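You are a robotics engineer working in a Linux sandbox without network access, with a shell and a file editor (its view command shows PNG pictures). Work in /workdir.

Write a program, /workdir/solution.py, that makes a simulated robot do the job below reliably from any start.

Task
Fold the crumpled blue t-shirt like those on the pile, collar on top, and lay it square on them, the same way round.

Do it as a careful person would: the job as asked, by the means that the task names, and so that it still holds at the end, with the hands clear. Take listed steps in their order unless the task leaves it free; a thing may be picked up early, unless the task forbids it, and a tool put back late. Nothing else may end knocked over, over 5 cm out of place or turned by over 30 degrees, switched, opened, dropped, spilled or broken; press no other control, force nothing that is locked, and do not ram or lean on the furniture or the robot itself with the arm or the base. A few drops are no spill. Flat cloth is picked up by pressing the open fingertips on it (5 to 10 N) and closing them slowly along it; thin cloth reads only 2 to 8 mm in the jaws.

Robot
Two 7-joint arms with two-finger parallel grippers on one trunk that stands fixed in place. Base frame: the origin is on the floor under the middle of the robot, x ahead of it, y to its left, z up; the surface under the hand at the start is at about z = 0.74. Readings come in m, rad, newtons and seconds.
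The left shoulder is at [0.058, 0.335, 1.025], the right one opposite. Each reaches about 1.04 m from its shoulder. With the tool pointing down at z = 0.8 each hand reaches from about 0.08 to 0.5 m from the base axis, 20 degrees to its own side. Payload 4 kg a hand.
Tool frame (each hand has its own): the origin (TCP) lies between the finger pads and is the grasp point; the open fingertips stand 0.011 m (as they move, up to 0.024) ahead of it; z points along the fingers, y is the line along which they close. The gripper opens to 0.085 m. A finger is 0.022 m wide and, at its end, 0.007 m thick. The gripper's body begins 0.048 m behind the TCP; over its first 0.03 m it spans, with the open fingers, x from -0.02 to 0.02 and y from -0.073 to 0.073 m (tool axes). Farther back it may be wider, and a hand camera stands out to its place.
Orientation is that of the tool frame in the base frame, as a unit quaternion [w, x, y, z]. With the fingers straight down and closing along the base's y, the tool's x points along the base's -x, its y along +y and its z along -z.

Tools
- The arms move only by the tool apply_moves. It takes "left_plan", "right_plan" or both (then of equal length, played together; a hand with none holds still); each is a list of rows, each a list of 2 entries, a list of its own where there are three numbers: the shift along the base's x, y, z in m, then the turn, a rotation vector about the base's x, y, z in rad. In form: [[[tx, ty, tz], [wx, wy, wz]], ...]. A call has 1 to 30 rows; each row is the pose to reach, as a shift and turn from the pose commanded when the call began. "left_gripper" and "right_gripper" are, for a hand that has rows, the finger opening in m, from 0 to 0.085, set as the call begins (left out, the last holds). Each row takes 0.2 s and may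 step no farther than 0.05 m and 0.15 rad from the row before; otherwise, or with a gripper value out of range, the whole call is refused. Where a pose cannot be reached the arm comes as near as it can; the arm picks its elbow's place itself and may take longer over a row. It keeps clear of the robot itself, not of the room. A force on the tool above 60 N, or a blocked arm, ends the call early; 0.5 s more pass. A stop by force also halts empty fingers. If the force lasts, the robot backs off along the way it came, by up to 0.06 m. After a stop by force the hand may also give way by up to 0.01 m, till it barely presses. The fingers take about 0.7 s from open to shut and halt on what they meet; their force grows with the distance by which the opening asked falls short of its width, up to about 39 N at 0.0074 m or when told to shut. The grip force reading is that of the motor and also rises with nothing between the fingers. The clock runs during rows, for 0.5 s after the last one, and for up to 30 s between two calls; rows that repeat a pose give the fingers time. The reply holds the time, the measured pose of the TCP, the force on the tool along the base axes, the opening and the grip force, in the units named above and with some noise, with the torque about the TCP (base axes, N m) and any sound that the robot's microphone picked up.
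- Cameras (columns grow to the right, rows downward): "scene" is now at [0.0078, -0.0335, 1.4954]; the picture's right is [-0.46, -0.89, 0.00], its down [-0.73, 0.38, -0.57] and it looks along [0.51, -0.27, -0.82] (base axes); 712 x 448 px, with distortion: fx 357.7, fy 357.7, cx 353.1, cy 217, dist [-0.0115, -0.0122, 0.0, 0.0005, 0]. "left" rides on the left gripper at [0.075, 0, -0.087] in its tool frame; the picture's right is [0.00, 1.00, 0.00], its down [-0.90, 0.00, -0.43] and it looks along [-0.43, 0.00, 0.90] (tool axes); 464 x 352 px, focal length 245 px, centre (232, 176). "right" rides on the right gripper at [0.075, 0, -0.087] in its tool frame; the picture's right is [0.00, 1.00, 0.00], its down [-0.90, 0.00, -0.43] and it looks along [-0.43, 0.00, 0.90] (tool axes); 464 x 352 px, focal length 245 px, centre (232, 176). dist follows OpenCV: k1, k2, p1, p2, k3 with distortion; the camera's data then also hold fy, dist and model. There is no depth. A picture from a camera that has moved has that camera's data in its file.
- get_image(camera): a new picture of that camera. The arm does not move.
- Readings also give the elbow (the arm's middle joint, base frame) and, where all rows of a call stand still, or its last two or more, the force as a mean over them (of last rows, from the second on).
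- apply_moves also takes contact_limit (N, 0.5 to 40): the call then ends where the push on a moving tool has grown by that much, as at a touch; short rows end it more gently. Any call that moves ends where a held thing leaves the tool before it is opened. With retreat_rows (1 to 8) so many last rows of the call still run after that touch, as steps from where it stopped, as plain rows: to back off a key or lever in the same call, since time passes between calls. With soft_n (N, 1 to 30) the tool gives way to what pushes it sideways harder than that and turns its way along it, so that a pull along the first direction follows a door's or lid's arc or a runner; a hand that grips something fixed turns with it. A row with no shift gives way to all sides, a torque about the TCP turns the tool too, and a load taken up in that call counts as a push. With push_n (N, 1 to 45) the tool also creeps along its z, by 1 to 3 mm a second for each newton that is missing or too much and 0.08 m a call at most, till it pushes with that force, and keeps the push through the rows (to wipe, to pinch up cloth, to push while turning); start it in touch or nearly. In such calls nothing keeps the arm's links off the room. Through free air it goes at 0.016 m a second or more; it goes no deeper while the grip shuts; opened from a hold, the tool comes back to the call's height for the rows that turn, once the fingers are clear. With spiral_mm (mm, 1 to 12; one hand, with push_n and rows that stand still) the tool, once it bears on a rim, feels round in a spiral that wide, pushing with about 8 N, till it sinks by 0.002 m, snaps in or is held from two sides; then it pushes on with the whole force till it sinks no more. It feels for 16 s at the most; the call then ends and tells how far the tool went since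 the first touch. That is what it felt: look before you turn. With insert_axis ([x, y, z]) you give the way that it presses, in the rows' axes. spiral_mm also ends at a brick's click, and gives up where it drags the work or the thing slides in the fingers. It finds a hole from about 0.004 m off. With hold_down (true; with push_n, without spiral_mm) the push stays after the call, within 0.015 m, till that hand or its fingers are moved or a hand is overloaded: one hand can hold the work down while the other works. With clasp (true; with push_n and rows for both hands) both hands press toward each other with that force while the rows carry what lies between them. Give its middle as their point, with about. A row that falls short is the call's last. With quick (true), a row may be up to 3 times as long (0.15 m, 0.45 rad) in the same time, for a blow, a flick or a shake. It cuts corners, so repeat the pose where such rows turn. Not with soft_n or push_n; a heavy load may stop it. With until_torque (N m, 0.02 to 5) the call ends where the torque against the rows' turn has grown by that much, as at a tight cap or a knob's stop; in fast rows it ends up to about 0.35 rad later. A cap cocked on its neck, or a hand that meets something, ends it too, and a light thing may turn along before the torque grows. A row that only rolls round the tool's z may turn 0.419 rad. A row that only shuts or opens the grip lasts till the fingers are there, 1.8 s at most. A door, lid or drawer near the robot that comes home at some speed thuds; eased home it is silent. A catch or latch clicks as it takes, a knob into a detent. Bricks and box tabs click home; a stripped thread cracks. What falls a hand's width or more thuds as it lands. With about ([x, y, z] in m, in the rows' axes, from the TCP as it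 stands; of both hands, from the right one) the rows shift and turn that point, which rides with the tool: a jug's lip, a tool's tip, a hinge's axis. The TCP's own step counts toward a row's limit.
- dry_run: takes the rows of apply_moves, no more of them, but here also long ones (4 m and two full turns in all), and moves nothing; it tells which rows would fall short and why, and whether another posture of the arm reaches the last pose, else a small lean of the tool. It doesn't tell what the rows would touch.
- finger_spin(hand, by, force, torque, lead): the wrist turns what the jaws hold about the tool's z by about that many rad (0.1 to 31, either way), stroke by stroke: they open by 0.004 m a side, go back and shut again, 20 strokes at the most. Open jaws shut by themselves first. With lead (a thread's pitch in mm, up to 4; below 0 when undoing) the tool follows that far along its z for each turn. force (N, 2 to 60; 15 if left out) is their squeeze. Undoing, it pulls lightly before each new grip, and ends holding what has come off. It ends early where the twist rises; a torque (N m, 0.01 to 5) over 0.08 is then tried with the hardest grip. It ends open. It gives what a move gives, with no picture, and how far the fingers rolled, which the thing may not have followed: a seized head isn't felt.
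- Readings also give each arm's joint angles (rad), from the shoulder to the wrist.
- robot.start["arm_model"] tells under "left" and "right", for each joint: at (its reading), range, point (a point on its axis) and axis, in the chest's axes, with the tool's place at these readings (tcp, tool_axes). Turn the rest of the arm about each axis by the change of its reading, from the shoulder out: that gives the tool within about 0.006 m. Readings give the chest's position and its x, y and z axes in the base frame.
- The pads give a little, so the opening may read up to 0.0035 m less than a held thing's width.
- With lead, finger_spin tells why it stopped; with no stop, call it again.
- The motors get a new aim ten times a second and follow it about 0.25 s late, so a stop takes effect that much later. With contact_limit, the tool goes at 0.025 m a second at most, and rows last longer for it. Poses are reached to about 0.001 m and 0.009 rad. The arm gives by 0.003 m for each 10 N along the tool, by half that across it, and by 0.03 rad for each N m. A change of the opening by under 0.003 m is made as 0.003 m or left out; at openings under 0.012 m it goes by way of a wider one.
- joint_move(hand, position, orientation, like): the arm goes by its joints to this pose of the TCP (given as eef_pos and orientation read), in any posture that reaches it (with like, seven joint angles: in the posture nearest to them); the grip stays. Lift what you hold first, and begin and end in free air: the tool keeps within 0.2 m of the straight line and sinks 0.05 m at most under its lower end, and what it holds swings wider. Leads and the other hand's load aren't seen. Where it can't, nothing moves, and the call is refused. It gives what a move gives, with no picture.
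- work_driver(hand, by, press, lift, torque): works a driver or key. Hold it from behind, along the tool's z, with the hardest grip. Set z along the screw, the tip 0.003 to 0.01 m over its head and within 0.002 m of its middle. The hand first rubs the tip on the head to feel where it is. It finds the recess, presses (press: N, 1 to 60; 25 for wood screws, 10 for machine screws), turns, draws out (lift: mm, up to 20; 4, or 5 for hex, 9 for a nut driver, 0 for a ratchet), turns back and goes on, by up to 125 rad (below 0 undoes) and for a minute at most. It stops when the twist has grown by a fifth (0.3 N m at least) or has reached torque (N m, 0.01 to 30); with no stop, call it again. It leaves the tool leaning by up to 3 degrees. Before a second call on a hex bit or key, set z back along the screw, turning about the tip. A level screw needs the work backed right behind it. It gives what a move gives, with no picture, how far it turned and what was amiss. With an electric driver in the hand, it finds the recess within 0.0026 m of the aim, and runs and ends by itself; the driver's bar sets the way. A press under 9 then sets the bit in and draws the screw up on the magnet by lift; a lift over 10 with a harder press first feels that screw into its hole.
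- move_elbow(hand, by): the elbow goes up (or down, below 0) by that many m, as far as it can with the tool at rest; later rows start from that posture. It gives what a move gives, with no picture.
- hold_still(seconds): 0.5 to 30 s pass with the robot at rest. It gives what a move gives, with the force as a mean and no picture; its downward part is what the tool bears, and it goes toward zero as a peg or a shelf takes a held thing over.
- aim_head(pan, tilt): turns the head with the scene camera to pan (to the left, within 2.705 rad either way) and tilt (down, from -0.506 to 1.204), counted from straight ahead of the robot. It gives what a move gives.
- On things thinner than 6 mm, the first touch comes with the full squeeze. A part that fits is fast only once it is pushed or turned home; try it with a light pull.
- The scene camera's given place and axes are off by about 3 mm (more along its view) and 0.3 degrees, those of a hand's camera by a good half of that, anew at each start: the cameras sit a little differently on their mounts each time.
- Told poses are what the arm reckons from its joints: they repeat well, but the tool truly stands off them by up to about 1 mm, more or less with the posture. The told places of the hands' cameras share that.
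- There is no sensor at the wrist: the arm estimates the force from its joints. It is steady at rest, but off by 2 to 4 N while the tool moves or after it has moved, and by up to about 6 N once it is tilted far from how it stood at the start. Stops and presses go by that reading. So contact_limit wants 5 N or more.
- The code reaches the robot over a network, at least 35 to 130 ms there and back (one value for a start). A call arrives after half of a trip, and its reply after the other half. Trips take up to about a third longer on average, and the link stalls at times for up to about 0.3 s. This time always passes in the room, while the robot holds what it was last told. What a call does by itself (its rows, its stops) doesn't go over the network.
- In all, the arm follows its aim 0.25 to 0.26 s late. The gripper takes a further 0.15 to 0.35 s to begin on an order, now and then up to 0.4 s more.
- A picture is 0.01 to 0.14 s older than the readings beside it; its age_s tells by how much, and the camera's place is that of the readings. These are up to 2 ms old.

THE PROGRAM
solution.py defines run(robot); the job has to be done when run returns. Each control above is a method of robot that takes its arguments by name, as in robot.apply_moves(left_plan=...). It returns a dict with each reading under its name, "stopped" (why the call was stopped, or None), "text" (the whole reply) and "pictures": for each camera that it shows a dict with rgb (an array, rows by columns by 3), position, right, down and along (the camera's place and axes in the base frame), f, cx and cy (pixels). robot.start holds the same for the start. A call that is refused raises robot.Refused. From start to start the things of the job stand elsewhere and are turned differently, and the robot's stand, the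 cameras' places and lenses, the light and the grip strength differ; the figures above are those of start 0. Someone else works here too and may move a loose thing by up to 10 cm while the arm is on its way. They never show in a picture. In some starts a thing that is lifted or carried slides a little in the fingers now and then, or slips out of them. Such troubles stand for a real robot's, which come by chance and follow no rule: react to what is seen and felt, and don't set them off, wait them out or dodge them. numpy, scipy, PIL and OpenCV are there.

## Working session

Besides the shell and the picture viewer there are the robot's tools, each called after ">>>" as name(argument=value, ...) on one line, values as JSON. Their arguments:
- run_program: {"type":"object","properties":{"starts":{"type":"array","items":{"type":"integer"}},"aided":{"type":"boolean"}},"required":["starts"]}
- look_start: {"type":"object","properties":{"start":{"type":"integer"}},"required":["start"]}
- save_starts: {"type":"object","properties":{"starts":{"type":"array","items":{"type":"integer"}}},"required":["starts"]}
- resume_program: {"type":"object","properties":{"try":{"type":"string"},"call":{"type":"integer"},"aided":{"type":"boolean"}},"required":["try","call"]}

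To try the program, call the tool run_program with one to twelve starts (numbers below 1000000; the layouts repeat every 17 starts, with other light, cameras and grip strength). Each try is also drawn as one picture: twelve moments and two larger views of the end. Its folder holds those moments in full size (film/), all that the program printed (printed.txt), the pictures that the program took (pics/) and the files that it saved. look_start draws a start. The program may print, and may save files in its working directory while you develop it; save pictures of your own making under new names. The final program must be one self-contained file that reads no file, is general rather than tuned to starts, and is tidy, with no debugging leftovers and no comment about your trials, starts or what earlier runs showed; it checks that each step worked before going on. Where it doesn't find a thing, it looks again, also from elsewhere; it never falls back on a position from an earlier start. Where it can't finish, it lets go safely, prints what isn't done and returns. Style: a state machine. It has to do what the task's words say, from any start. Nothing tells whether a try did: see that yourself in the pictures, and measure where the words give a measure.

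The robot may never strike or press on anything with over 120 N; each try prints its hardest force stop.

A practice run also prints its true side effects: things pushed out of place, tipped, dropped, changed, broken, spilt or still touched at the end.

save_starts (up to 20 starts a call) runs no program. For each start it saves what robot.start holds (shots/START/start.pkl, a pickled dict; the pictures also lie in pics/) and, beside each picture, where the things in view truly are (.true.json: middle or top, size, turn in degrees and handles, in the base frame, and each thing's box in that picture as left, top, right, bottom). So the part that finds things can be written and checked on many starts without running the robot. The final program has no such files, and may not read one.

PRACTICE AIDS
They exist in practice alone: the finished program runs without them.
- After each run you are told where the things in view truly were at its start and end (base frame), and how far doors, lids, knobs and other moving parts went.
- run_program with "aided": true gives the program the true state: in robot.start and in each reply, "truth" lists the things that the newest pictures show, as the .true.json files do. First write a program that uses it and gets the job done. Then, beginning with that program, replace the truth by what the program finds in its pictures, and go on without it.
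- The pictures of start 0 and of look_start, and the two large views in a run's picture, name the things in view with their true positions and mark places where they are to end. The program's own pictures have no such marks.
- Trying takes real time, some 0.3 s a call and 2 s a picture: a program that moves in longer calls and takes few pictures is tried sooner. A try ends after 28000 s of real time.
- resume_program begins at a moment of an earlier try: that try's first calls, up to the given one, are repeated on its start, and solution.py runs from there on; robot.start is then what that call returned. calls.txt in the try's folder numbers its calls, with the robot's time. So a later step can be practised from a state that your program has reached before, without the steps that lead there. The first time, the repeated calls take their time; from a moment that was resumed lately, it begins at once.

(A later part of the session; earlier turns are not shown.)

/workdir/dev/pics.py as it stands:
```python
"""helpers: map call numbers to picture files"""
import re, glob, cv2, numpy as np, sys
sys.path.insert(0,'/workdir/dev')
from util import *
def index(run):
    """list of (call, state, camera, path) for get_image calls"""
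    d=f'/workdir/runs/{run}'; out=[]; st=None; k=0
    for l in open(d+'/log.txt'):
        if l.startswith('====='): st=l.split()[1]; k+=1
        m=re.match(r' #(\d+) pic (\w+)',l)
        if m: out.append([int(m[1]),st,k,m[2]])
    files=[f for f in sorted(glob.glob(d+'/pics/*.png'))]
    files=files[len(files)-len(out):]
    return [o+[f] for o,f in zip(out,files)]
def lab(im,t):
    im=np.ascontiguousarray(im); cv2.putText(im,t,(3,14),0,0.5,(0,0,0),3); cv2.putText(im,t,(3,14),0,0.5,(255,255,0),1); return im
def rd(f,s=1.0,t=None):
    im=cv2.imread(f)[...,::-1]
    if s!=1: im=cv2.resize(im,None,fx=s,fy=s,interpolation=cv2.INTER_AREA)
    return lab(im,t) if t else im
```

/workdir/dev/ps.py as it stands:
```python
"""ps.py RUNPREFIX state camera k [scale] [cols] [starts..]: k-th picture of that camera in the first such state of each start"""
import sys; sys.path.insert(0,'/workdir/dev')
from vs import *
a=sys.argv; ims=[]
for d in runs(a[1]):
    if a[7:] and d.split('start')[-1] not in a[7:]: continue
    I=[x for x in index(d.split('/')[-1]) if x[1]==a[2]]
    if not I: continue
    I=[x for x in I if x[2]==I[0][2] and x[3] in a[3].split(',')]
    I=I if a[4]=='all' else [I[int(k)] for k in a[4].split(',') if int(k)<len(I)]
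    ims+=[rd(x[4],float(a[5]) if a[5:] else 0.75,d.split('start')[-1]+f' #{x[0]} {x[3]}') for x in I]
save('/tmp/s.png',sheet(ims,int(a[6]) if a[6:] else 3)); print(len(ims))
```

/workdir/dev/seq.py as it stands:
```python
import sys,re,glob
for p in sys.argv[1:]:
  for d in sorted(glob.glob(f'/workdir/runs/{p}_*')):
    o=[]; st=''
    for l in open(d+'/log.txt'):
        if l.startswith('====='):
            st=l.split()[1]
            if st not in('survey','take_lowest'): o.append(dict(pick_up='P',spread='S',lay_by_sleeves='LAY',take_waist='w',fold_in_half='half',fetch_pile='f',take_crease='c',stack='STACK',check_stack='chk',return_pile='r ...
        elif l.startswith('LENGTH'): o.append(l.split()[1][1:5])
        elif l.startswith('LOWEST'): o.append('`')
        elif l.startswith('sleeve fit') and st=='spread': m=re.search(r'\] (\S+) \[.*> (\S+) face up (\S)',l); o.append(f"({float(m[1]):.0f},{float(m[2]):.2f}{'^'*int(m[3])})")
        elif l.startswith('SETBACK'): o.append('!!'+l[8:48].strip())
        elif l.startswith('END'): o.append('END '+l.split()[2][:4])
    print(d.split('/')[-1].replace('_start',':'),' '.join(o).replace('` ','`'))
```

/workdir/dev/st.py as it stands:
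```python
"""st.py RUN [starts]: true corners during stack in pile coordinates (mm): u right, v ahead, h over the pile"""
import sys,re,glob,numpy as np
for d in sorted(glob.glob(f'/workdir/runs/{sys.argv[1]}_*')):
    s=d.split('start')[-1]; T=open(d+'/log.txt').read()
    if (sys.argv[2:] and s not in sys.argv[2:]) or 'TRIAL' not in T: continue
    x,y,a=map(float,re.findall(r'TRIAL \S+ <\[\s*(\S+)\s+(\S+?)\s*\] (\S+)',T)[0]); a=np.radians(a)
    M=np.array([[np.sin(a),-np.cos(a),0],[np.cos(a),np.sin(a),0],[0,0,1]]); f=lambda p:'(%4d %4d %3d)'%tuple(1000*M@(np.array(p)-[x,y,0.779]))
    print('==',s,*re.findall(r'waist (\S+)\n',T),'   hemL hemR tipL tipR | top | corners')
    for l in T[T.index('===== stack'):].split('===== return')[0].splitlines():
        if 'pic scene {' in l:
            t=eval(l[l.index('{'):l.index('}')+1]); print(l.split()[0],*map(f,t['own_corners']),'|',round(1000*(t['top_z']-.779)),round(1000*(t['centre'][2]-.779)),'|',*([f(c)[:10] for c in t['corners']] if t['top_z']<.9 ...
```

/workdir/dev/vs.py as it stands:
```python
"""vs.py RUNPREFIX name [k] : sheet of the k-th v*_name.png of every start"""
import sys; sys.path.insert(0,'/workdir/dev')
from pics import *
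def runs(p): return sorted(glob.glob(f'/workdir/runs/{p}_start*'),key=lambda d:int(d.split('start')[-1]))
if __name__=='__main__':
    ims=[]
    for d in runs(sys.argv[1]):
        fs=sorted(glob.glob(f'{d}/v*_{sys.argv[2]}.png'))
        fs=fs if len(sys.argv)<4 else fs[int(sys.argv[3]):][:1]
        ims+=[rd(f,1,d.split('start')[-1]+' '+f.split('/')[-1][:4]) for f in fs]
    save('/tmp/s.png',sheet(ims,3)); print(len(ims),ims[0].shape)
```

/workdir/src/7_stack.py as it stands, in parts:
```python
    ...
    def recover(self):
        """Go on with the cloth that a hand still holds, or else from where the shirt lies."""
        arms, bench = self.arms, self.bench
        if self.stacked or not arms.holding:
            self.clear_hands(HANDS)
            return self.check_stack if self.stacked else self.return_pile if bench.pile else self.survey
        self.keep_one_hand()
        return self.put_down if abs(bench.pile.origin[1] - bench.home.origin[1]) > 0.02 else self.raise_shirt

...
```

```bash
cd /workdir && python dev/seq.py 016 | sed 's/raise_shirt //g'; for d in runs/016_*; do echo $d $(grep -o "'opening': [0-9.]*" $d/log.txt); grep -h "SQUARE" $d/log.txt; done; python dev/cr.py 016;  python dev/vs.py 016 stacked
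```

```text
016:53 P `.309 !!stopped in row 16 (right hand): the arm recover `.624 `.713 S (-141,0.80) !!the fingers caught no cloth S (-149,0.72) LAY w !!the hem does not lie on the table recover ret P `.593 `.761 S (-139,0.89) LAY w half f c !!the fingers caught the upper layer only c STACK chk ret END 4895
016:54 P `.420 `.72 S (114,0.39) P `.697 S (111,0.40) P `.701 S (129,0.36) P `.692 S (128,0.40^) P `.712 S (134,0.81^) P `.684 S (131,0.81) LAY w half f c STACK chk END 5433
016:56 P `.461 `.723 S (136,0.91) LAY w half f c STACK chk ret END 2575
016:57 P `.379 '''``.697 S (-108,0.37^) P `.686 S (-134,0.80) LAY w half f c STACK chk !!the shirt sticks out from the pile unstack put_down ret P ``.321 '''``!!could not take the lowest corner recover '''`.744 END 5588
016:58 P `.417 `.774 S (142,0.95) LAY w half f c STACK chk !!the shirt sticks out from the pile unstack put_down ret P `.438 `.748 S (-134,0.81^) P `.703 S (-131,0.81) LAY w half f c STACK chk END 5547
016:59 P `.404 ``.757 S (135,0.85) LAY w half f c STACK chk !!the shirt sticks out from the pile unstack put_down ret !!the pile does not slide ret !!the pile does not slide ret !!the pile does not slide ret !!the pile does not slide ret !!the pile does not slide END 3153
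016:60 P `.502 `.730 S (128,0.81) LAY w half f c STACK chk ret END 2656
016:63 P `.369 ``.720 S (-109,0.23) P `.640 `.755 S (-132,0.81) LAY w half f c STACK chk !!the shirt sticks out from the pile unstack put_down ret P `.392 `.651 `.723 S (-132,0.60^) P `.695 S (-128,0.79) LAY w END 5213
016:64 P `.412 !!stopped in row 8 (left hand): the held t recover `.456 `.794 S !!stopped in row 13 (left hand): the held recover `.762 `.751 S (136,0.85) LAY w half f c STACK chk ret !!the pile does not slide ret END 3673
016:65 P `.405 `.718 S (-105,0.37^) P `.738 S (-157,0.43^) P `.698 S (-132,0.78) LAY w half f c STACK chk ret END 3813
016:66 P `.399 `.732 S (-139,0.88) LAY w !!the hem does not lie on the table recover ret P unstack !!the fingers caught no cloth recover ret P unstack !!the fingers caught no cloth recover ret P unstack !!the fingers caught no cloth recover ret P unstack !!the fingers caught no cloth recover ret P unstack !!the fingers caught no cloth END 1852
016:67 P `.493 `.758 S (132,0.89) LAY w half f c STACK chk ret END 2433
runs/016_start53 'opening': 0.045
SQUARE [0.0094, 0.0101] 2.9364 excess [0.0156, 0.0, 0.0054, 0.0029]
runs/016_start54 'opening': 0.045
runs/016_start56 'opening': 0.055
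SQUARE [0.0095, 0.0147] -4.1636 excess [0.0191, 0.0029, 0.0166, -0.0024]
runs/016_start57 'opening': 0.045
SQUARE [-0.0007, 0.0194] 1.013 excess [0.0158, 0.0803, -0.0, 0.0021]
runs/016_start58 'opening': 0.055
SQUARE [0.0113, 0.0077] -5.1024 excess [0.0217, 0.0219, 0.0173, -0.0122]
runs/016_start59 'opening': 0.055
SQUARE [-0.0006, 0.0138] -3.3489 excess [0.024, 0.0032, 0.0084, -0.002]
runs/016_start60 'opening': 0.055
SQUARE [0.0045, 0.0091] -3.9842 excess [0.0183, 0.0, 0.0088, -0.0014]
runs/016_start63 'opening': 0.055
SQUARE [-0.0004, 0.0048] 0.1632 excess [0.0248, 0.0, 0.0126, -0.0042]
runs/016_start64 'opening': 0.045
SQUARE [0.0055, 0.012] -2.7684 excess [0.0166, 0.0083, 0.003, -0.0046]
runs/016_start65 'opening': 0.055
SQUARE [0.0037, 0.0084] -2.5149 excess [0.0191, 0.0022, 0.0101, -0.0055]
runs/016_start66 'opening': 0.045
runs/016_start67 'opening': 0.045
SQUARE [0.0018, 0.0101] -3.4623 excess [0.0111, 0.0126, 0.0141, -0.008]
016_start53 waist 0.3216 hem [[-251, 322], [213, 306]] pinch [-143  273] inside hem by 45 z 0.009 w ['0.0049', '0.0032'] ['0.0599', '0.0599', '0.0599', '0.0599'] hem z [0.742, 0.742]
016_start53 waist 0.3212 hem [[-237, 323], [219, 309]] pinch [-144  273] inside hem by 47 z 0.011 w ['0.0065', '0.0065'] ['0.004', '0.004', '0.004', '0.004'] hem z [1.083, 0.81]
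016_start54 waist 0.3194 hem [[-241, 302], [178, 305]] pinch [-144  272] inside hem by 31 z 0.01 w ['0.0065', '0.0044'] ['0.0044', '0.0044', '0.0044', '0.0041'] hem z [1.101, 0.811]
016_start56 waist 0.3122 hem [[-231, 292], [220, 291]] pinch [-143  272] inside hem by 20 z 0.008 w ['0.0081', '0.0068'] ['0.0065', '0.0065', '0.0065', '0.0059'] hem z [1.111, 0.81]
016_start57 waist 0.3162 hem [[-240, 303], [212, 292]] pinch [-142  274] inside hem by 27 z 0.009 w ['0.0052', '0.004'] ['0.0036', '0.0036', '0.0036', '0.0036'] hem z [0.857, 0.742]
016_start58 waist 0.3256 hem [[-215, 299], [193, 291]] pinch [-143  269] inside hem by 29 z 0.009 w ['0.0073', '0.0053'] ['0.005', '0.005', '0.0043', '0.0043'] hem z [1.13, 0.778]
016_start58 waist 0.309 hem [[-260, 282], [185, 300]] pinch [-143  274] inside hem by 13 z 0.008 w ['0.0069', '0.0063'] ['0.0063', '0.0063', '0.0059', '0.0056'] hem z [1.074, 0.826]
016_start59 waist 0.3157 hem [[-224, 309], [257, 288]] pinch [-144  273] inside hem by 33 z 0.007 w ['0.0073', '0.0067'] ['0.0064', '0.0064', '0.0059', '0.0059'] hem z [1.116, 0.793]
016_start60 waist 0.3205 hem [[-235, 300], [237, 322]] pinch [-143  273] inside hem by 31 z 0.009 w ['0.0071', '0.0076'] ['0.0069', '0.0069', '0.0069', '0.0064'] hem z [1.107, 0.809]
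016_start63 waist 0.323 hem [[-241, 316], [227, 307]] pinch [-144  273] inside hem by 41 z 0.009 w ['0.0068', '0.0073'] ['0.0068', '0.0068', '0.0068', '0.0065'] hem z [1.093, 0.815]
016_start64 waist 0.3174 hem [[-222, 312], [192, 276]] pinch [-144  271] inside hem by 34 z 0.01 w ['0.0053', '0.0076'] ['0.0067', '0.0067', '0.0064', '0.0064'] hem z [1.122, 0.785]
016_start65 waist 0.3115 hem [[-183, 246], [203, 282]] pinch [-144  271] inside hem by -21 z 0.01 w ['0.0051', '0.0051'] ['0.0051', '0.0051', '0.0047', '0.0047'] hem z [1.094, 0.827]
016_start67 waist 0.3166 hem [[-221, 286], [201, 291]] pinch [-145  275] inside hem by 12 z 0.007 w ['0.0077', '0.0053'] ['0.0048', '0.0048', '0.0048', '0.0048'] hem z [1.082, 0.816]
10 (324, 524, 3)
```

View /tmp/s.png

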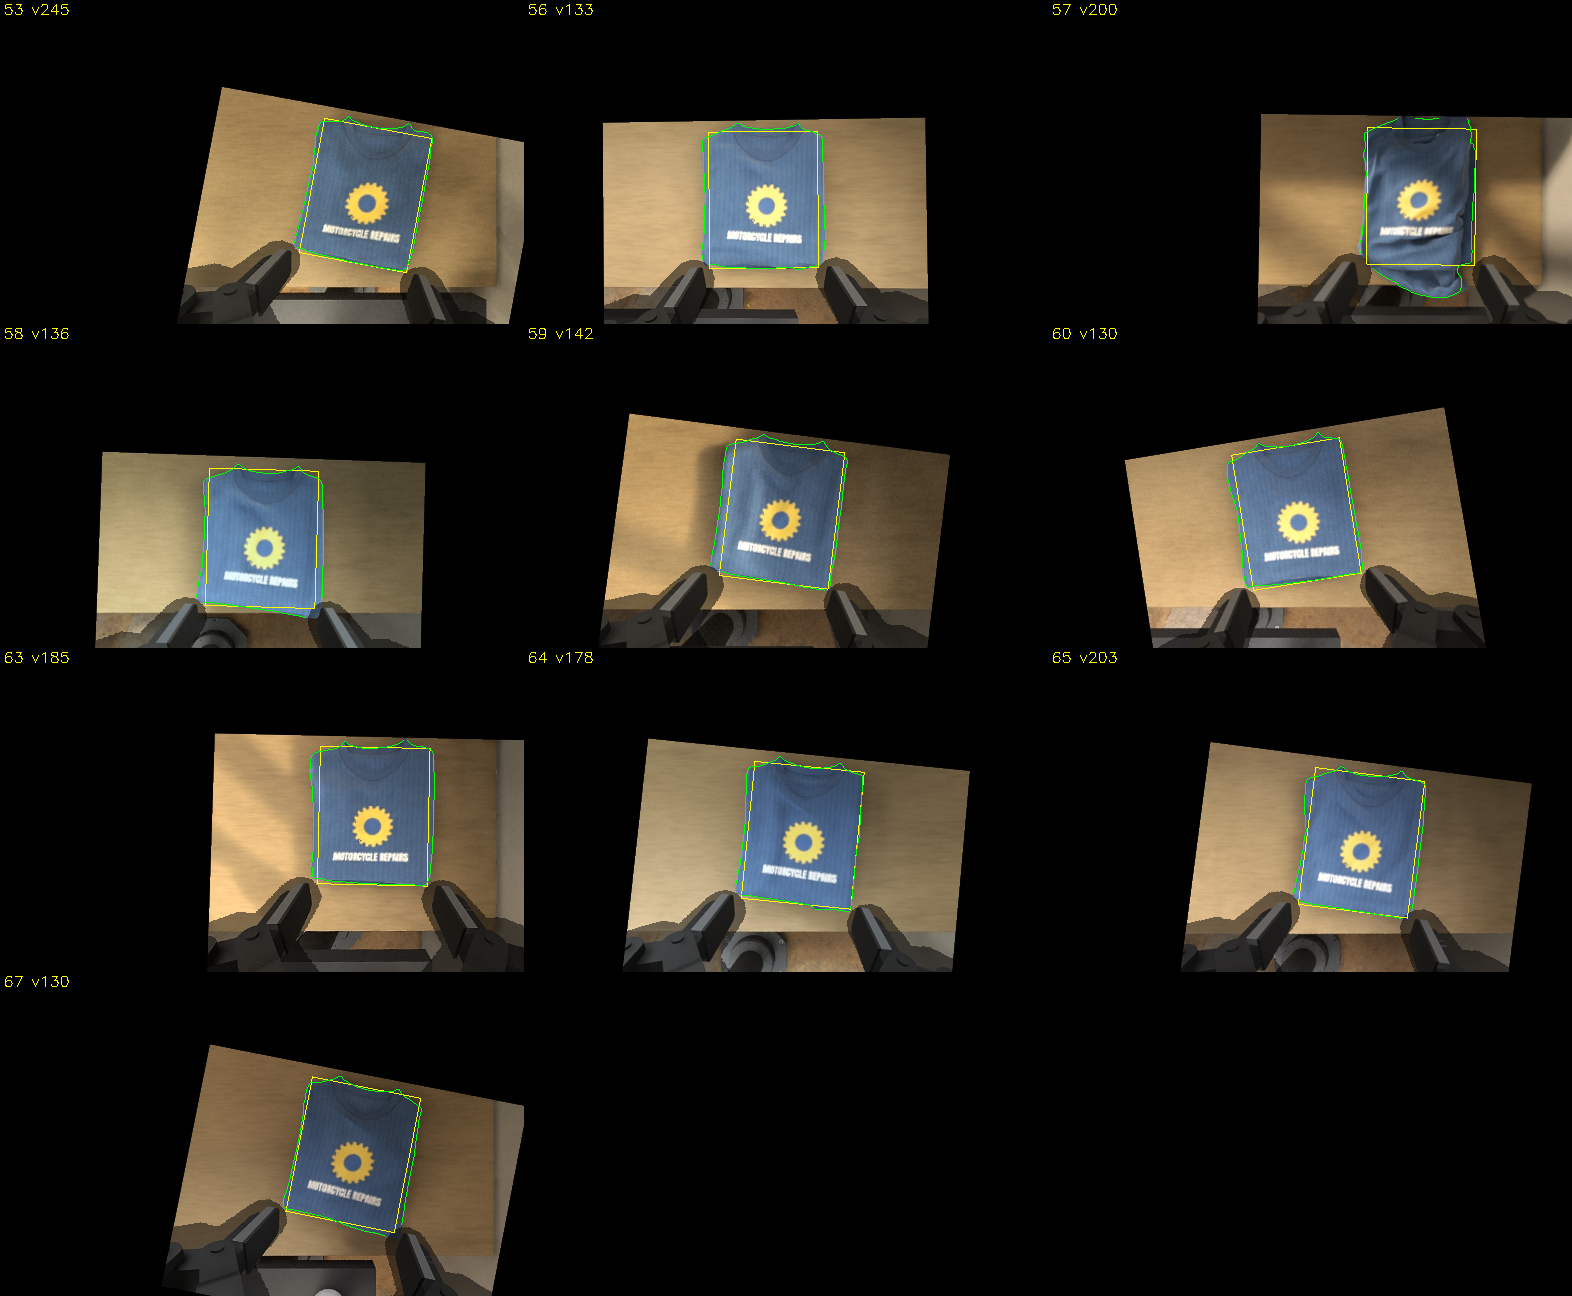

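```bash
cd /workdir && python dev/st.py 016 | awk '/==/{print l2; print l1; print $1,$2; next} /\| \(/{l2=l1; l1=$0} END{print l1}' | cut -c1-170; for s in 59 64; do grep SURVEY runs/016_start$s/log.txt; awk '/===== return/,0' runs/016_start$s/log.txt | grep -v "hold_still\|miss\|joint_move" | sed "s/{'centre.*}//; s/| \[0.55.*e0.33 |//" | head -24| cut -c1-170; done
```

```text
== 53
#235 ( -42  133   2) (  45   45  19) ( -60   66   1) (  32   42  23) | 43 13 | (-129  154 (-137 -160 ( 132 -156 ( 142  174
#246 ( -42  133   2) (  45   45  19) ( -60   66   1) (  32   42  23) | 43 13 | (-139  155 (-145 -159 ( 132 -156 ( 142  174
== 54
#300 ( -52  122   4) (  53   51   6) ( -31   42   1) (  42   68  11) | 58 13 | (-139  131 (-139 -168 ( 142 -167 ( 141  169
#304 ( -50  122   2) (  53   51   6) ( -31   42   1) (  43   68  11) | 43 13 | (-149  146 (-140 -167 ( 143 -167 ( 142  169
== 56
#123 ( -61  129   2) (  50  123   2) ( -50   33   1) (  22   58  16) | 45 11 | ( 145  165 (-148  153 (-141 -163 ( 138 -166
#134 ( -61  129   2) (  50  123   2) ( -50   33   1) (  22   58  16) | 46 11 | ( 145  165 (-158  153 (-142 -164 ( 138 -166
== 57
#190 ( 107 -237 -61) (-122 -162  -2) ( -87   69   1) (  44   87  22) | 53 10 | ( 121  197 (-142  159 (-148 -162 ( 128 -266
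#201 ( 107 -237 -61) (-122 -162  -2) ( -87   69   1) (  44   87  22) | 53 10 | ( 121  197 (-144  159 (-148 -162 ( 128 -266
== 58
#126 ( -76  135   2) (  25   84   2) ( -45   20   1) (  22   41  16) | 39 10 | (-147  142 (-149 -165 ( 143 -188 ( 144  156
#137 ( -76  134   2) (  25   84   2) ( -45   20   1) (  22   41  16) | 39 10 | (-155  142 (-150 -164 ( 143 -188 ( 143  156
== 59
#132 ( -74  139   2) (  43   98   4) ( -50   38   1) (  30   66  12) | 37 10 | (-145  162 (-147 -159 ( 143 -172 ( 153  160
#143 ( -74  139   2) (  43   98   4) ( -50   38   1) (  30   66  12) | 33 10 | (-158  153 (-148 -160 ( 143 -172 ( 153  160
== 60
#120 ( -63  134   2) (  33  136   2) ( -61   27   1) (  37   62   7) | 37 11 | ( 145  160 (-143  149 (-144 -165 ( 135 -172
#131 ( -63  134   2) (  33  136   2) ( -61   27   1) (  37   63   7) | 36 10 | ( 143  160 (-149  155 (-145 -165 ( 136 -172
== 63
#175 ( -61  147   2) (  52  132   2) ( -43   39   1) ( -62   41  13) | 41 12 | (-141  151 (-138 -163 ( 129 -170 ( 149  160
#186 ( -61  147   2) (  52  132   2) ( -43   39   1) ( -62   41  13) | 39 12 | ( 147  160 (-145  148 (-139 -163 ( 129 -170
== 64
#167 ( -73  147   2) (  10  110   2) ( -68   40   1) (  41   55  10) | 34 11 | (-138  151 (-144 -156 ( 139 -176 ( 139  164
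#179 ( -74  147   5) (  10  110   2) ( -68   40   1) (  41   55  10) | 34 11 | (-151  153 (-146 -156 ( 139 -176 ( 139  164
== 65
#193 ( -47  128   4) (  59  132   2) ( -51   34   1) (  35   58   5) | 37 11 | (-142  141 (-143 -162 ( 134 -175 ( 138  167
#204 ( -47  128   5) (  59  132   2) ( -51   34   1) (  35   58   5) | 34 11 | (-156  143 (-143 -162 ( 134 -175 ( 138  167
== 67
#131 ( -34  105   3) (  44   74   5) ( -48   22   1) (  48   55  15) | 40 12 | (-145  159 (-143 -164 ( 145 -185 ( 146  150
SURVEY [0.3, 1.0, -0.9875, 0.2125] badge <[ 0.519 -0.713] -6.5 []> pile <[ 0.55  -0.719] -7.1 [0.277 0.346]> 0.0344 [0.2544, 0.0391, 0.1394]
===== return_pile call 154.0 wall 2857.9565
 #155 apply_moves r12 real 3 t=255.9 | [0.558 0.328 0.619] F[-0.2, -0.1, 1.8] w0.0605 e0.34 | [ 0.575 -0.175  0.083] F[-0.2, 1.4, -0.7] w0.0848 e-0.31 
 #156 apply_moves r24 real 8 t=261.4 | [0.558 0.329 0.619] F[-0.7, -1.0, 2.2] w0.0605 e0.34 | [ 0.57  -0.557 -0.007] F[1.0, 1.9, 0.1] w0.0848 e-0.53 
 #157 pic scene  [([0.549, -0.702, 0.769], -98.0), ([0.554, -0.712, 0.749], -98.0)]
 #158 apply_moves r5 real 2 t=263.1 | [0.558 0.328 0.619] F[-0.6, 0.1, 1.6] w0.0605 e0.34 | [ 0.574 -0.482  0.144] F[0.6, -0.1, -2.4] w0.0848 e-0.47 
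 #160 pic scene  []
PILE MOVED <[ 0.519 -0.714] -6.5 []> <[ 0.51 -0.69] -8.2 []>
 #161 apply_moves r12 real 4 t=271.3 | [0.558 0.329 0.619] F[-0.4, -0.5, 1.1] w0.0605 e0.34 | [ 0.568 -0.517  0.084] F[-0.8, 0.7, -2.3] w0.0848 e-0.47 
 #162 apply_moves r7 real 2 t=273.3 | [0.558 0.328 0.619] F[-0.2, -0.4, 0.7] w0.0605 e0.34 | [ 0.575 -0.558 -0.006] F[1.0, 1.6, -0.9] w0.0848 e-0.50 
 #163 pic scene  [([0.55, -0.702, 0.769], -98.0), ([0.554, -0.713, 0.749], -98.0)]
 #164 apply_moves r5 real 2 t=275.8 | [0.558 0.329 0.619] F[-0.4, -0.9, 2.7] w0.0605 e0.34 | [ 0.578 -0.484  0.142] F[0.1, 0.6, -0.4] w0.0848 e-0.45 
 #166 pic scene  []
PILE MOVED <[ 0.52  -0.713] -8.2 []> <[ 0.51 -0.69] -8.0 []>
 #167 apply_moves r12 real 4 t=284.2 | [0.558 0.329 0.619] F[0.8, -2.4, 1.2] w0.0605 e0.34 | [ 0.568 -0.517  0.085] F[0.4, 0.6, -1.2] w0.0848 e-0.48 
 #168 apply_moves r7 real 2 t=286.2 | [0.558 0.329 0.619] F[0.9, -2.4, 1.3] w0.0605 e0.34 | [ 0.574 -0.557 -0.008] F[0.4, -0.6, -1.1] w0.0848 e-0.51 
 #169 pic scene  [([0.55, -0.702, 0.769], -98.0), ([0.554, -0.713, 0.749], -98.0)]
 #170 apply_moves r5 real 2 t=288.7 | [0.558 0.329 0.619] F[-0.4, -0.2, 0.3] w0.0605 e0.34 | [ 0.578 -0.483  0.143] F[1.1, -0.1, -1.1] w0.0848 e-0.46 
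 #172 pic scene  []
PILE MOVED <[ 0.52  -0.713] -8.0 []> <[ 0.511 -0.69 ] -8.1 []>
 #173 apply_moves r12 real 3 t=297.1 | [0.558 0.328 0.62 ] F[-1.0, 0.3, 2.4] w0.0605 e0.34 | [ 0.568 -0.519  0.084] F[0.9, 1.9, -0.3] w0.0848 e-0.48 
 #174 apply_moves r7 real 2 t=299.2 | [0.558 0.328 0.619] F[-0.3, 0.3, 2.7] w0.0605 e0.34 | [ 0.575 -0.557 -0.008] F[1.8, 0.3, -0.2] w0.0848 e-0.51 
 #175 pic scene  [([0.55, -0.702, 0.769], -98.0), ([0.554, -0.713, 0.749], -98.0)]
 #176 apply_moves r5 real 2 t=301.6 | [0.558 0.329 0.619] F[0.6, -0.6, 0.5] w0.0605 e0.34 | [ 0.579 -0.483  0.143] F[1.6, 0.1, -0.8] w0.0848 e-0.46 
 #178 pic scene  []
SURVEY [0.3975, 1.0975, -0.89, 0.31] badge <[ 0.625 -0.603] -5.1 []> pile <[ 0.655 -0.608] -5.6 [0.277 0.346]> 0.0322 [0.1455, 0.219, -0.0579]
===== return_pile call 179.0 wall 3429.6678
 #180 apply_moves r8 real 2 t=286.8 | [0.558 0.328 0.619] F[-0.9, 1.9, 1.5] w0.0347 e0.34 | [ 0.645 -0.116  0.277] F[0.3, -0.7, 0.2] w0.0851 e-0.25 
   swivel right 27.8435
 #181 move_elbow  real 1 t=287.9 | [0.558 0.328 0.619] F[-1.0, 2.0, 1.6] w0.0347 e0.34 | [ 0.645 -0.116  0.277] F[0.3, 0.1, 0.4] w0.0851 e-0.24 
   swivel right 22.2064 [0.319, 0.848, -0.435, 0.653, 0.51, 1.702, 0.548]
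 #182 apply_moves r5 real 2 t=289.7 | [0.559 0.328 0.619] F[-0.8, 1.9, 1.8] w0.0347 e0.34 | [ 0.676 -0.129  0.084] F[1.1, 0.8, -1.1] w0.0851 e-0.23 
 #183 apply_moves r21 real 74 t=294.5 | [0.558 0.328 0.619] F[-0.4, 1.4, 0.5] w0.0347 e0.34 | [ 0.672 -0.444 -0.006] F[1.3, 3.7, 1.9] w0.0851 e-0.43 
 #184 pic scene  [([0.658, -0.589, 0.769], -96.0), ([0.664, -0.6, 0.749], -96.0)]
 #185 apply_moves r5 real 10 t=296.3 | [0.558 0.329 0.619] F[-1.2, 1.1, 2.1] w0.0347 e0.34 | [ 0.674 -0.37   0.143] F[1.4, 0.4, 0.9] w0.0851 e-0.38 
 #187 pic scene  []
PILE MOVED <[ 0.637 -0.609] -8.5 []> <[ 0.632 -0.59 ] -10.9 []>
 #188 apply_moves r12 real 3 t=304.1 | [0.559 0.328 0.619] F[-1.7, 2.5, 1.8] w0.0347 e0.34 | [ 0.677 -0.409  0.083] F[1.5, 1.0, 1.1] w0.0851 e-0.40 
 #189 apply_moves r7 real 8 t=306.1 | [0.558 0.328 0.619] F[-1.8, 2.3, 1.7] w0.0347 e0.34 | [ 0.679 -0.445 -0.006] F[-0.4, 2.7, 0.0] w0.0851 e-0.43 
 #190 pic scene  [([0.658, -0.59, 0.769], -96.0), ([0.663, -0.6, 0.749], -96.0)]
 #191 apply_moves r5 real 12 t=307.8 | [0.558 0.328 0.619] F[-1.5, 0.9, 2.0] w0.0347 e0.34 | [ 0.682 -0.371  0.143] F[0.7, -0.5, 0.3] w0.0851 e-0.38 
 #193 pic scene  []
PILE MOVED <[ 0.636 -0.608] -10.9 []> <[ 0.631 -0.59 ] -10.8 []>
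 #194 apply_moves r12 real 3 t=315.3 | [0.558 0.328 0.619] F[-0.9, 0.4, 1.4] w0.0347 e0.34 | [ 0.676 -0.41   0.084] F[0.4, 0.6, -0.9] w0.0851 e-0.41 
 #195 apply_moves r7 real 6 t=317.3 | [0.558 0.328 0.619] F[-0.3, 0.0, 1.1] w0.0347 e0.34 | [ 0.678 -0.445 -0.007] F[0.9, 1.3, 1.3] w0.0851 e-0.43 
 #196 pic scene  [([0.658, -0.59, 0.769], -96.0), ([0.663, -0.601, 0.749], -97.0)]
 #197 apply_moves r5 real 10 t=319.8 | [0.558 0.328 0.619] F[-1.8, 0.7, 1.0] w0.0347 e0.34 | [ 0.682 -0.373  0.142] F[0.4, -0.4, 0.2] w0.0851 e-0.38 
 #199 pic scene  []
PILE MOVED <[ 0.636 -0.609] -10.8 []> <[ 0.632 -0.591] -11.0 []>
 #200 apply_moves r12 real 3 t=328.1 | [0.558 0.328 0.619] F[-0.8, 2.6, 1.2] w0.0347 e0.34 | [ 0.676 -0.411  0.083] F[1.6, 0.8, 0.1] w0.0851 e-0.40 
```

```bash
cd /workdir && awk '/===== spread/,/===== pick/' runs/016_start66/log.txt | grep -v "hold_still\|miss\|pic " | cut -c1-170; awk '/===== take_low/,/===== spread/' runs/016_start53/log.txt | grep -v "hold_still\|miss\|pic " | head -24 | cut -c1-220; python dev/ps.py 016 spread,lay_by_sleeves,take_waist scene all 0.55 5 66 53
```

```text
===== spread call 45.0 wall 900.7962
 #46 apply_moves l20,r20 real 122 t=71.3 | [0.268 0.524 0.55 ] F[0.6, -3.0, 1.6] w0.0032 e0.27 | [ 0.269 -0.167  0.549] F[2.8, 0.7, -0.8] w0.0023 e-0.38 
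 #48 apply_moves l16,r16 real 87 t=76.0 | [0.912 0.511 0.11 ] F[0.0, -0.1, -0.1] w0.0032 e0.45 | [ 0.911 -0.153  0.11 ] F[1.4, 0.1, -0.5] w0.0023 e-0.25 
print area 0.0
sleeve fit <[1.15 0.42] -139.3 []> 0.8775 face up 0.0
 #50 apply_moves l1 real 42 t=78.3 | [0.912 0.51  0.109] F[-1.4, 2.0, 1.2] w0.04 e0.45 | [ 0.911 -0.153  0.11 ] F[1.2, -0.6, -0.4] w0.0023 e-0.25 
 #53 apply_moves l4 real 27 t=80.0 | [0.91  0.51  0.231] F[-2.6, -0.1, 1.7] w0.04 e0.45 | [ 0.911 -0.153  0.11 ] F[1.5, -0.3, -0.3] w0.0023 e-0.25 
 #54 apply_moves l8 real 39 t=82.5 | [0.55  0.336 0.082] F[1.1, 1.8, 2.6] w0.0504 e0.40 | [ 0.911 -0.153  0.11 ] F[0.5, -0.8, 1.2] w0.0023 e-0.25 
 #56 apply_moves l3 real 18 t=83.7 | [0.551 0.335 0.002] F[0.8, 1.6, 4.0] w0.0504 e0.40 | [ 0.911 -0.153  0.11 ] F[0.6, -1.1, 0.8] w0.0023 e-0.25 
 #57 apply_moves l2 real 17 t=84.7 | [0.551 0.336 0.001] F[-1.4, 1.3, 6.5] w0.0508 e0.40 | [ 0.91  -0.153  0.11 ] F[0.3, -1.0, 0.9] w0.0023 e-0.25 
 #58 apply_moves l1 real 68 t=88.2 | [0.553 0.336 0.004] F[2.4, 2.1, 9.7] w0.0044 e0.40 | [ 0.91  -0.153  0.11 ] F[0.1, -1.1, 0.5] w0.0023 e-0.25 
===== lay_by_sleeves call 59.0 wall 1335.2856
 #60 apply_moves l19,r19 real 90 t=92.7 | [0.266 0.501 0.6  ] F[0.3, -5.2, 1.4] w0.0044 e0.28 | [ 0.269 -0.146  0.605] F[1.7, 5.2, -0.2] w0.0028 e-0.39 
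 #63 apply_moves l17,r17 real 82 t=97.9 | [0.916 0.505 0.04 ] F[0.0, -2.7, 1.2] w0.0044 e0.42 | [ 0.915 -0.145  0.042] F[0.9, 0.9, 1.6] w0.0023 e-0.24 
 #65 apply_moves l1,r1 real 27 t=99.5 | [0.917 0.506 0.04 ] F[0.3, -0.6, 1.8] w0.0405 e0.42 | [ 0.915 -0.148  0.041] F[0.7, -2.0, 0.6] w0.0396 e-0.24 
 #69 apply_moves l4,r4 real 23 t=101.2 | [0.916 0.504 0.16 ] F[-1.0, 1.1, 2.7] w0.0405 e0.41 | [ 0.915 -0.147  0.159] F[0.2, -2.3, 0.3] w0.0396 e-0.25 
 #70 apply_moves r7 real 33 t=103.5 | [0.916 0.504 0.16 ] F[-0.4, 0.0, 3.8] w0.0405 e0.41 | [ 0.626 -0.21   0.36 ] F[0.5, -2.3, -2.6] w0.04 e-0.31 
 #71 joint_move  real 31 t=105.3 | [0.916 0.504 0.16 ] F[0.7, 0.1, 3.6] w0.0405 e0.41 | [ 0.559 -0.329  0.62 ] F[0.9, -1.9, -3.1] w0.0405 e-0.34 
 #72 apply_moves l7 real 31 t=107.6 | [0.627 0.447 0.36 ] F[0.4, 0.1, 1.3] w0.0405 e0.37 | [ 0.559 -0.329  0.62 ] F[0.5, -1.7, -1.5] w0.0405 e-0.34 
 #73 joint_move  real 22 t=109.5 | [0.558 0.328 0.62 ] F[-0.9, -0.1, 2.0] w0.0405 e0.33 | [ 0.559 -0.329  0.62 ] F[-0.5, -2.5, -2.4] w0.0405 e-0.34 
===== take_waist call 73.0 wall 1706.472
HEM <[ 0.522 -0.917] 20.0 []> 0.255 None None
SETBACK the hem does not lie on the table
===== recover call 75.0 wall 1713.686
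 #76 apply_moves l1,r1 real 40 t=111.1 | [0.558 0.329 0.619] F[-1.1, -0.2, 2.9] w0.0605 e0.33 | [ 0.559 -0.329  0.62 ] F[-0.2, -2.9, -2.0] w0.0605 e-0.34 
===== return_pile call 76.0 wall 1753.2564
===== pick_up call 76.0 wall 1753.257
===== take_lowest call 23.0 wall 510.9577
 #25 apply_moves r4 real 40 t=50.0 | [0.499 0.395 0.15 ] F[-0.5, -1.3, 1.0] w0.0851 e0.53 | [0.54  0.236 0.55 ] F[1.1, -1.1, 1.5] w0.0085 e-0.23 
LOWEST [0.5519, 0.2937, 0.225] holder [0.5399, 0.2359, 0.5502]
 #29 apply_moves l6 real 54 t=52.3 | [0.555 0.276 0.243] F[0.0, -1.3, -0.9] w0.0851 e0.41 | [0.54  0.236 0.55 ] F[1.7, -0.5, -0.5] w0.0085 e-0.23 
 #30 apply_moves l1 real 172 t=57.9 | [0.555 0.276 0.243] F[0.0, -1.4, -0.5] w0.0065 e0.41 | [0.54  0.236 0.55 ] F[1.5, -0.6, -0.7] w0.0085 e-0.23 
LENGTH 0.3098 1.0
 #33 apply_moves r10,l10 real 114 t=60.6 | [0.54  0.344 0.4  ] F[0.2, -0.6, -0.7] w0.0059 e0.40 | [0.54  0.127 0.35 ] F[2.0, 0.2, -0.3] w0.0079 e-0.28 
 #34 apply_moves r1 real 62 t=62.4 | [0.541 0.343 0.399] F[-0.2, 0.0, -0.7] w0.0065 e0.40 | [0.539 0.127 0.35 ] F[1.9, -0.3, 0.8] w0.0851 e-0.28 
   swivel right 14.0687
 #35 move_elbow  real 26 t=63.8 | [0.541 0.343 0.399] F[-0.4, -0.1, -0.7] w0.0065 e0.40 | [0.539 0.127 0.35 ] F[1.8, 0.1, -0.1] w0.0851 e-0.26 
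   swivel right 6.9244 [0.396, 0.496, -0.195, 1.246, -0.497, 0.974, -0.356]
 #36 apply_moves l16,r16 real 106 t=68.7 | [0.54  0.235 0.913] F[0.3, 0.2, -0.3] w0.0059 e0.45 | [0.496 0.08  0.156] F[1.8, 0.6, 1.3] w0.0851 e-0.35 stopped in row 16 (right hand): the arm was blocked; the commanded pose
SETBACK stopped in row 16 (right hand): the arm was blocked; the commanded pose is now the measured one
===== recover call 37.0 wall 1111.5217
 #38 apply_moves r1 real 21 t=70.2 | [0.54  0.235 0.913] F[0.3, 0.2, -0.3] w0.0059 e0.45 | [0.496 0.08  0.156] F[1.8, 0.7, 1.4] w0.0605 e-0.35 
 #39 joint_move  real 94 t=76.2 | [0.54  0.235 0.913] F[0.7, 0.6, 0.1] w0.0059 e0.45 | [ 0.558 -0.329  0.62 ] F[0.0, -0.6, 0.8] w0.0605 e-0.34 
===== raise_shirt call 39.0 wall 1226.9795
 #40 apply_moves l9 real 43 t=78.6 | [0.54  0.266 0.55 ] F[0.9, 0.7, 0.7] w0.0059 e0.46 | [ 0.558 -0.329  0.62 ] F[-0.1, -0.6, 0.8] w0.0605 e-0.34 
 #41 apply_moves l21,r21 real 83 t=83.5 | [0.54  0.236 0.7  ] F[0.2, -0.1, -1.9] w0.0059 e0.48 | [0.5   0.076 0.15 ] F[1.7, 0.5, 2.4] w0.0851 e-0.32 
===== take_lowest call 41.0 wall 1353.2679
 #43 apply_moves l4 real 25 t=85.1 | [0.54  0.235 0.858] F[-1.1, 0.3, -1.0] w0.0059 e0.49 | [0.5   0.076 0.15 ] F[1.5, 0.4, 2.4] w0.0851 e-0.32 
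LOWEST [0.5451, 0.2375, 0.215] holder [0.5398, 0.2348, 0.8577]
 #47 apply_moves r7 real 33 t=87.5 | [0.54  0.235 0.857] F[-1.1, 0.9, -0.6] w0.0059 e0.49 | [0.548 0.255 0.233] F[0.4, 0.3, 0.2] w0.0851 e-0.22 
 #48 apply_moves r1 real 52 t=90.7 | [0.54  0.235 0.857] F[-1.3, 0.8, -0.6] w0.0059 e0.49 | [0.548 0.255 0.233] F[-0.3, 0.2, 0.2] w0.0036 e-0.22 Traceback (most recent call last):
  File "/workdir/dev/ps.py", line 12, in <module>
    save('/tmp/s.png',sheet(ims,int(a[6]) if a[6:] else 3)); print(len(ims))
                      ~~~~~^^^^^^^^^^^^^^^^^^^^^^^^^^^^^^^
  File "/workdir/dev/util.py", line 34, in sheet
    h=max(i.shape[0] for i in ims); w=max(i.shape[1] for i in ims)
ValueError: max() iterable argument is empty
```

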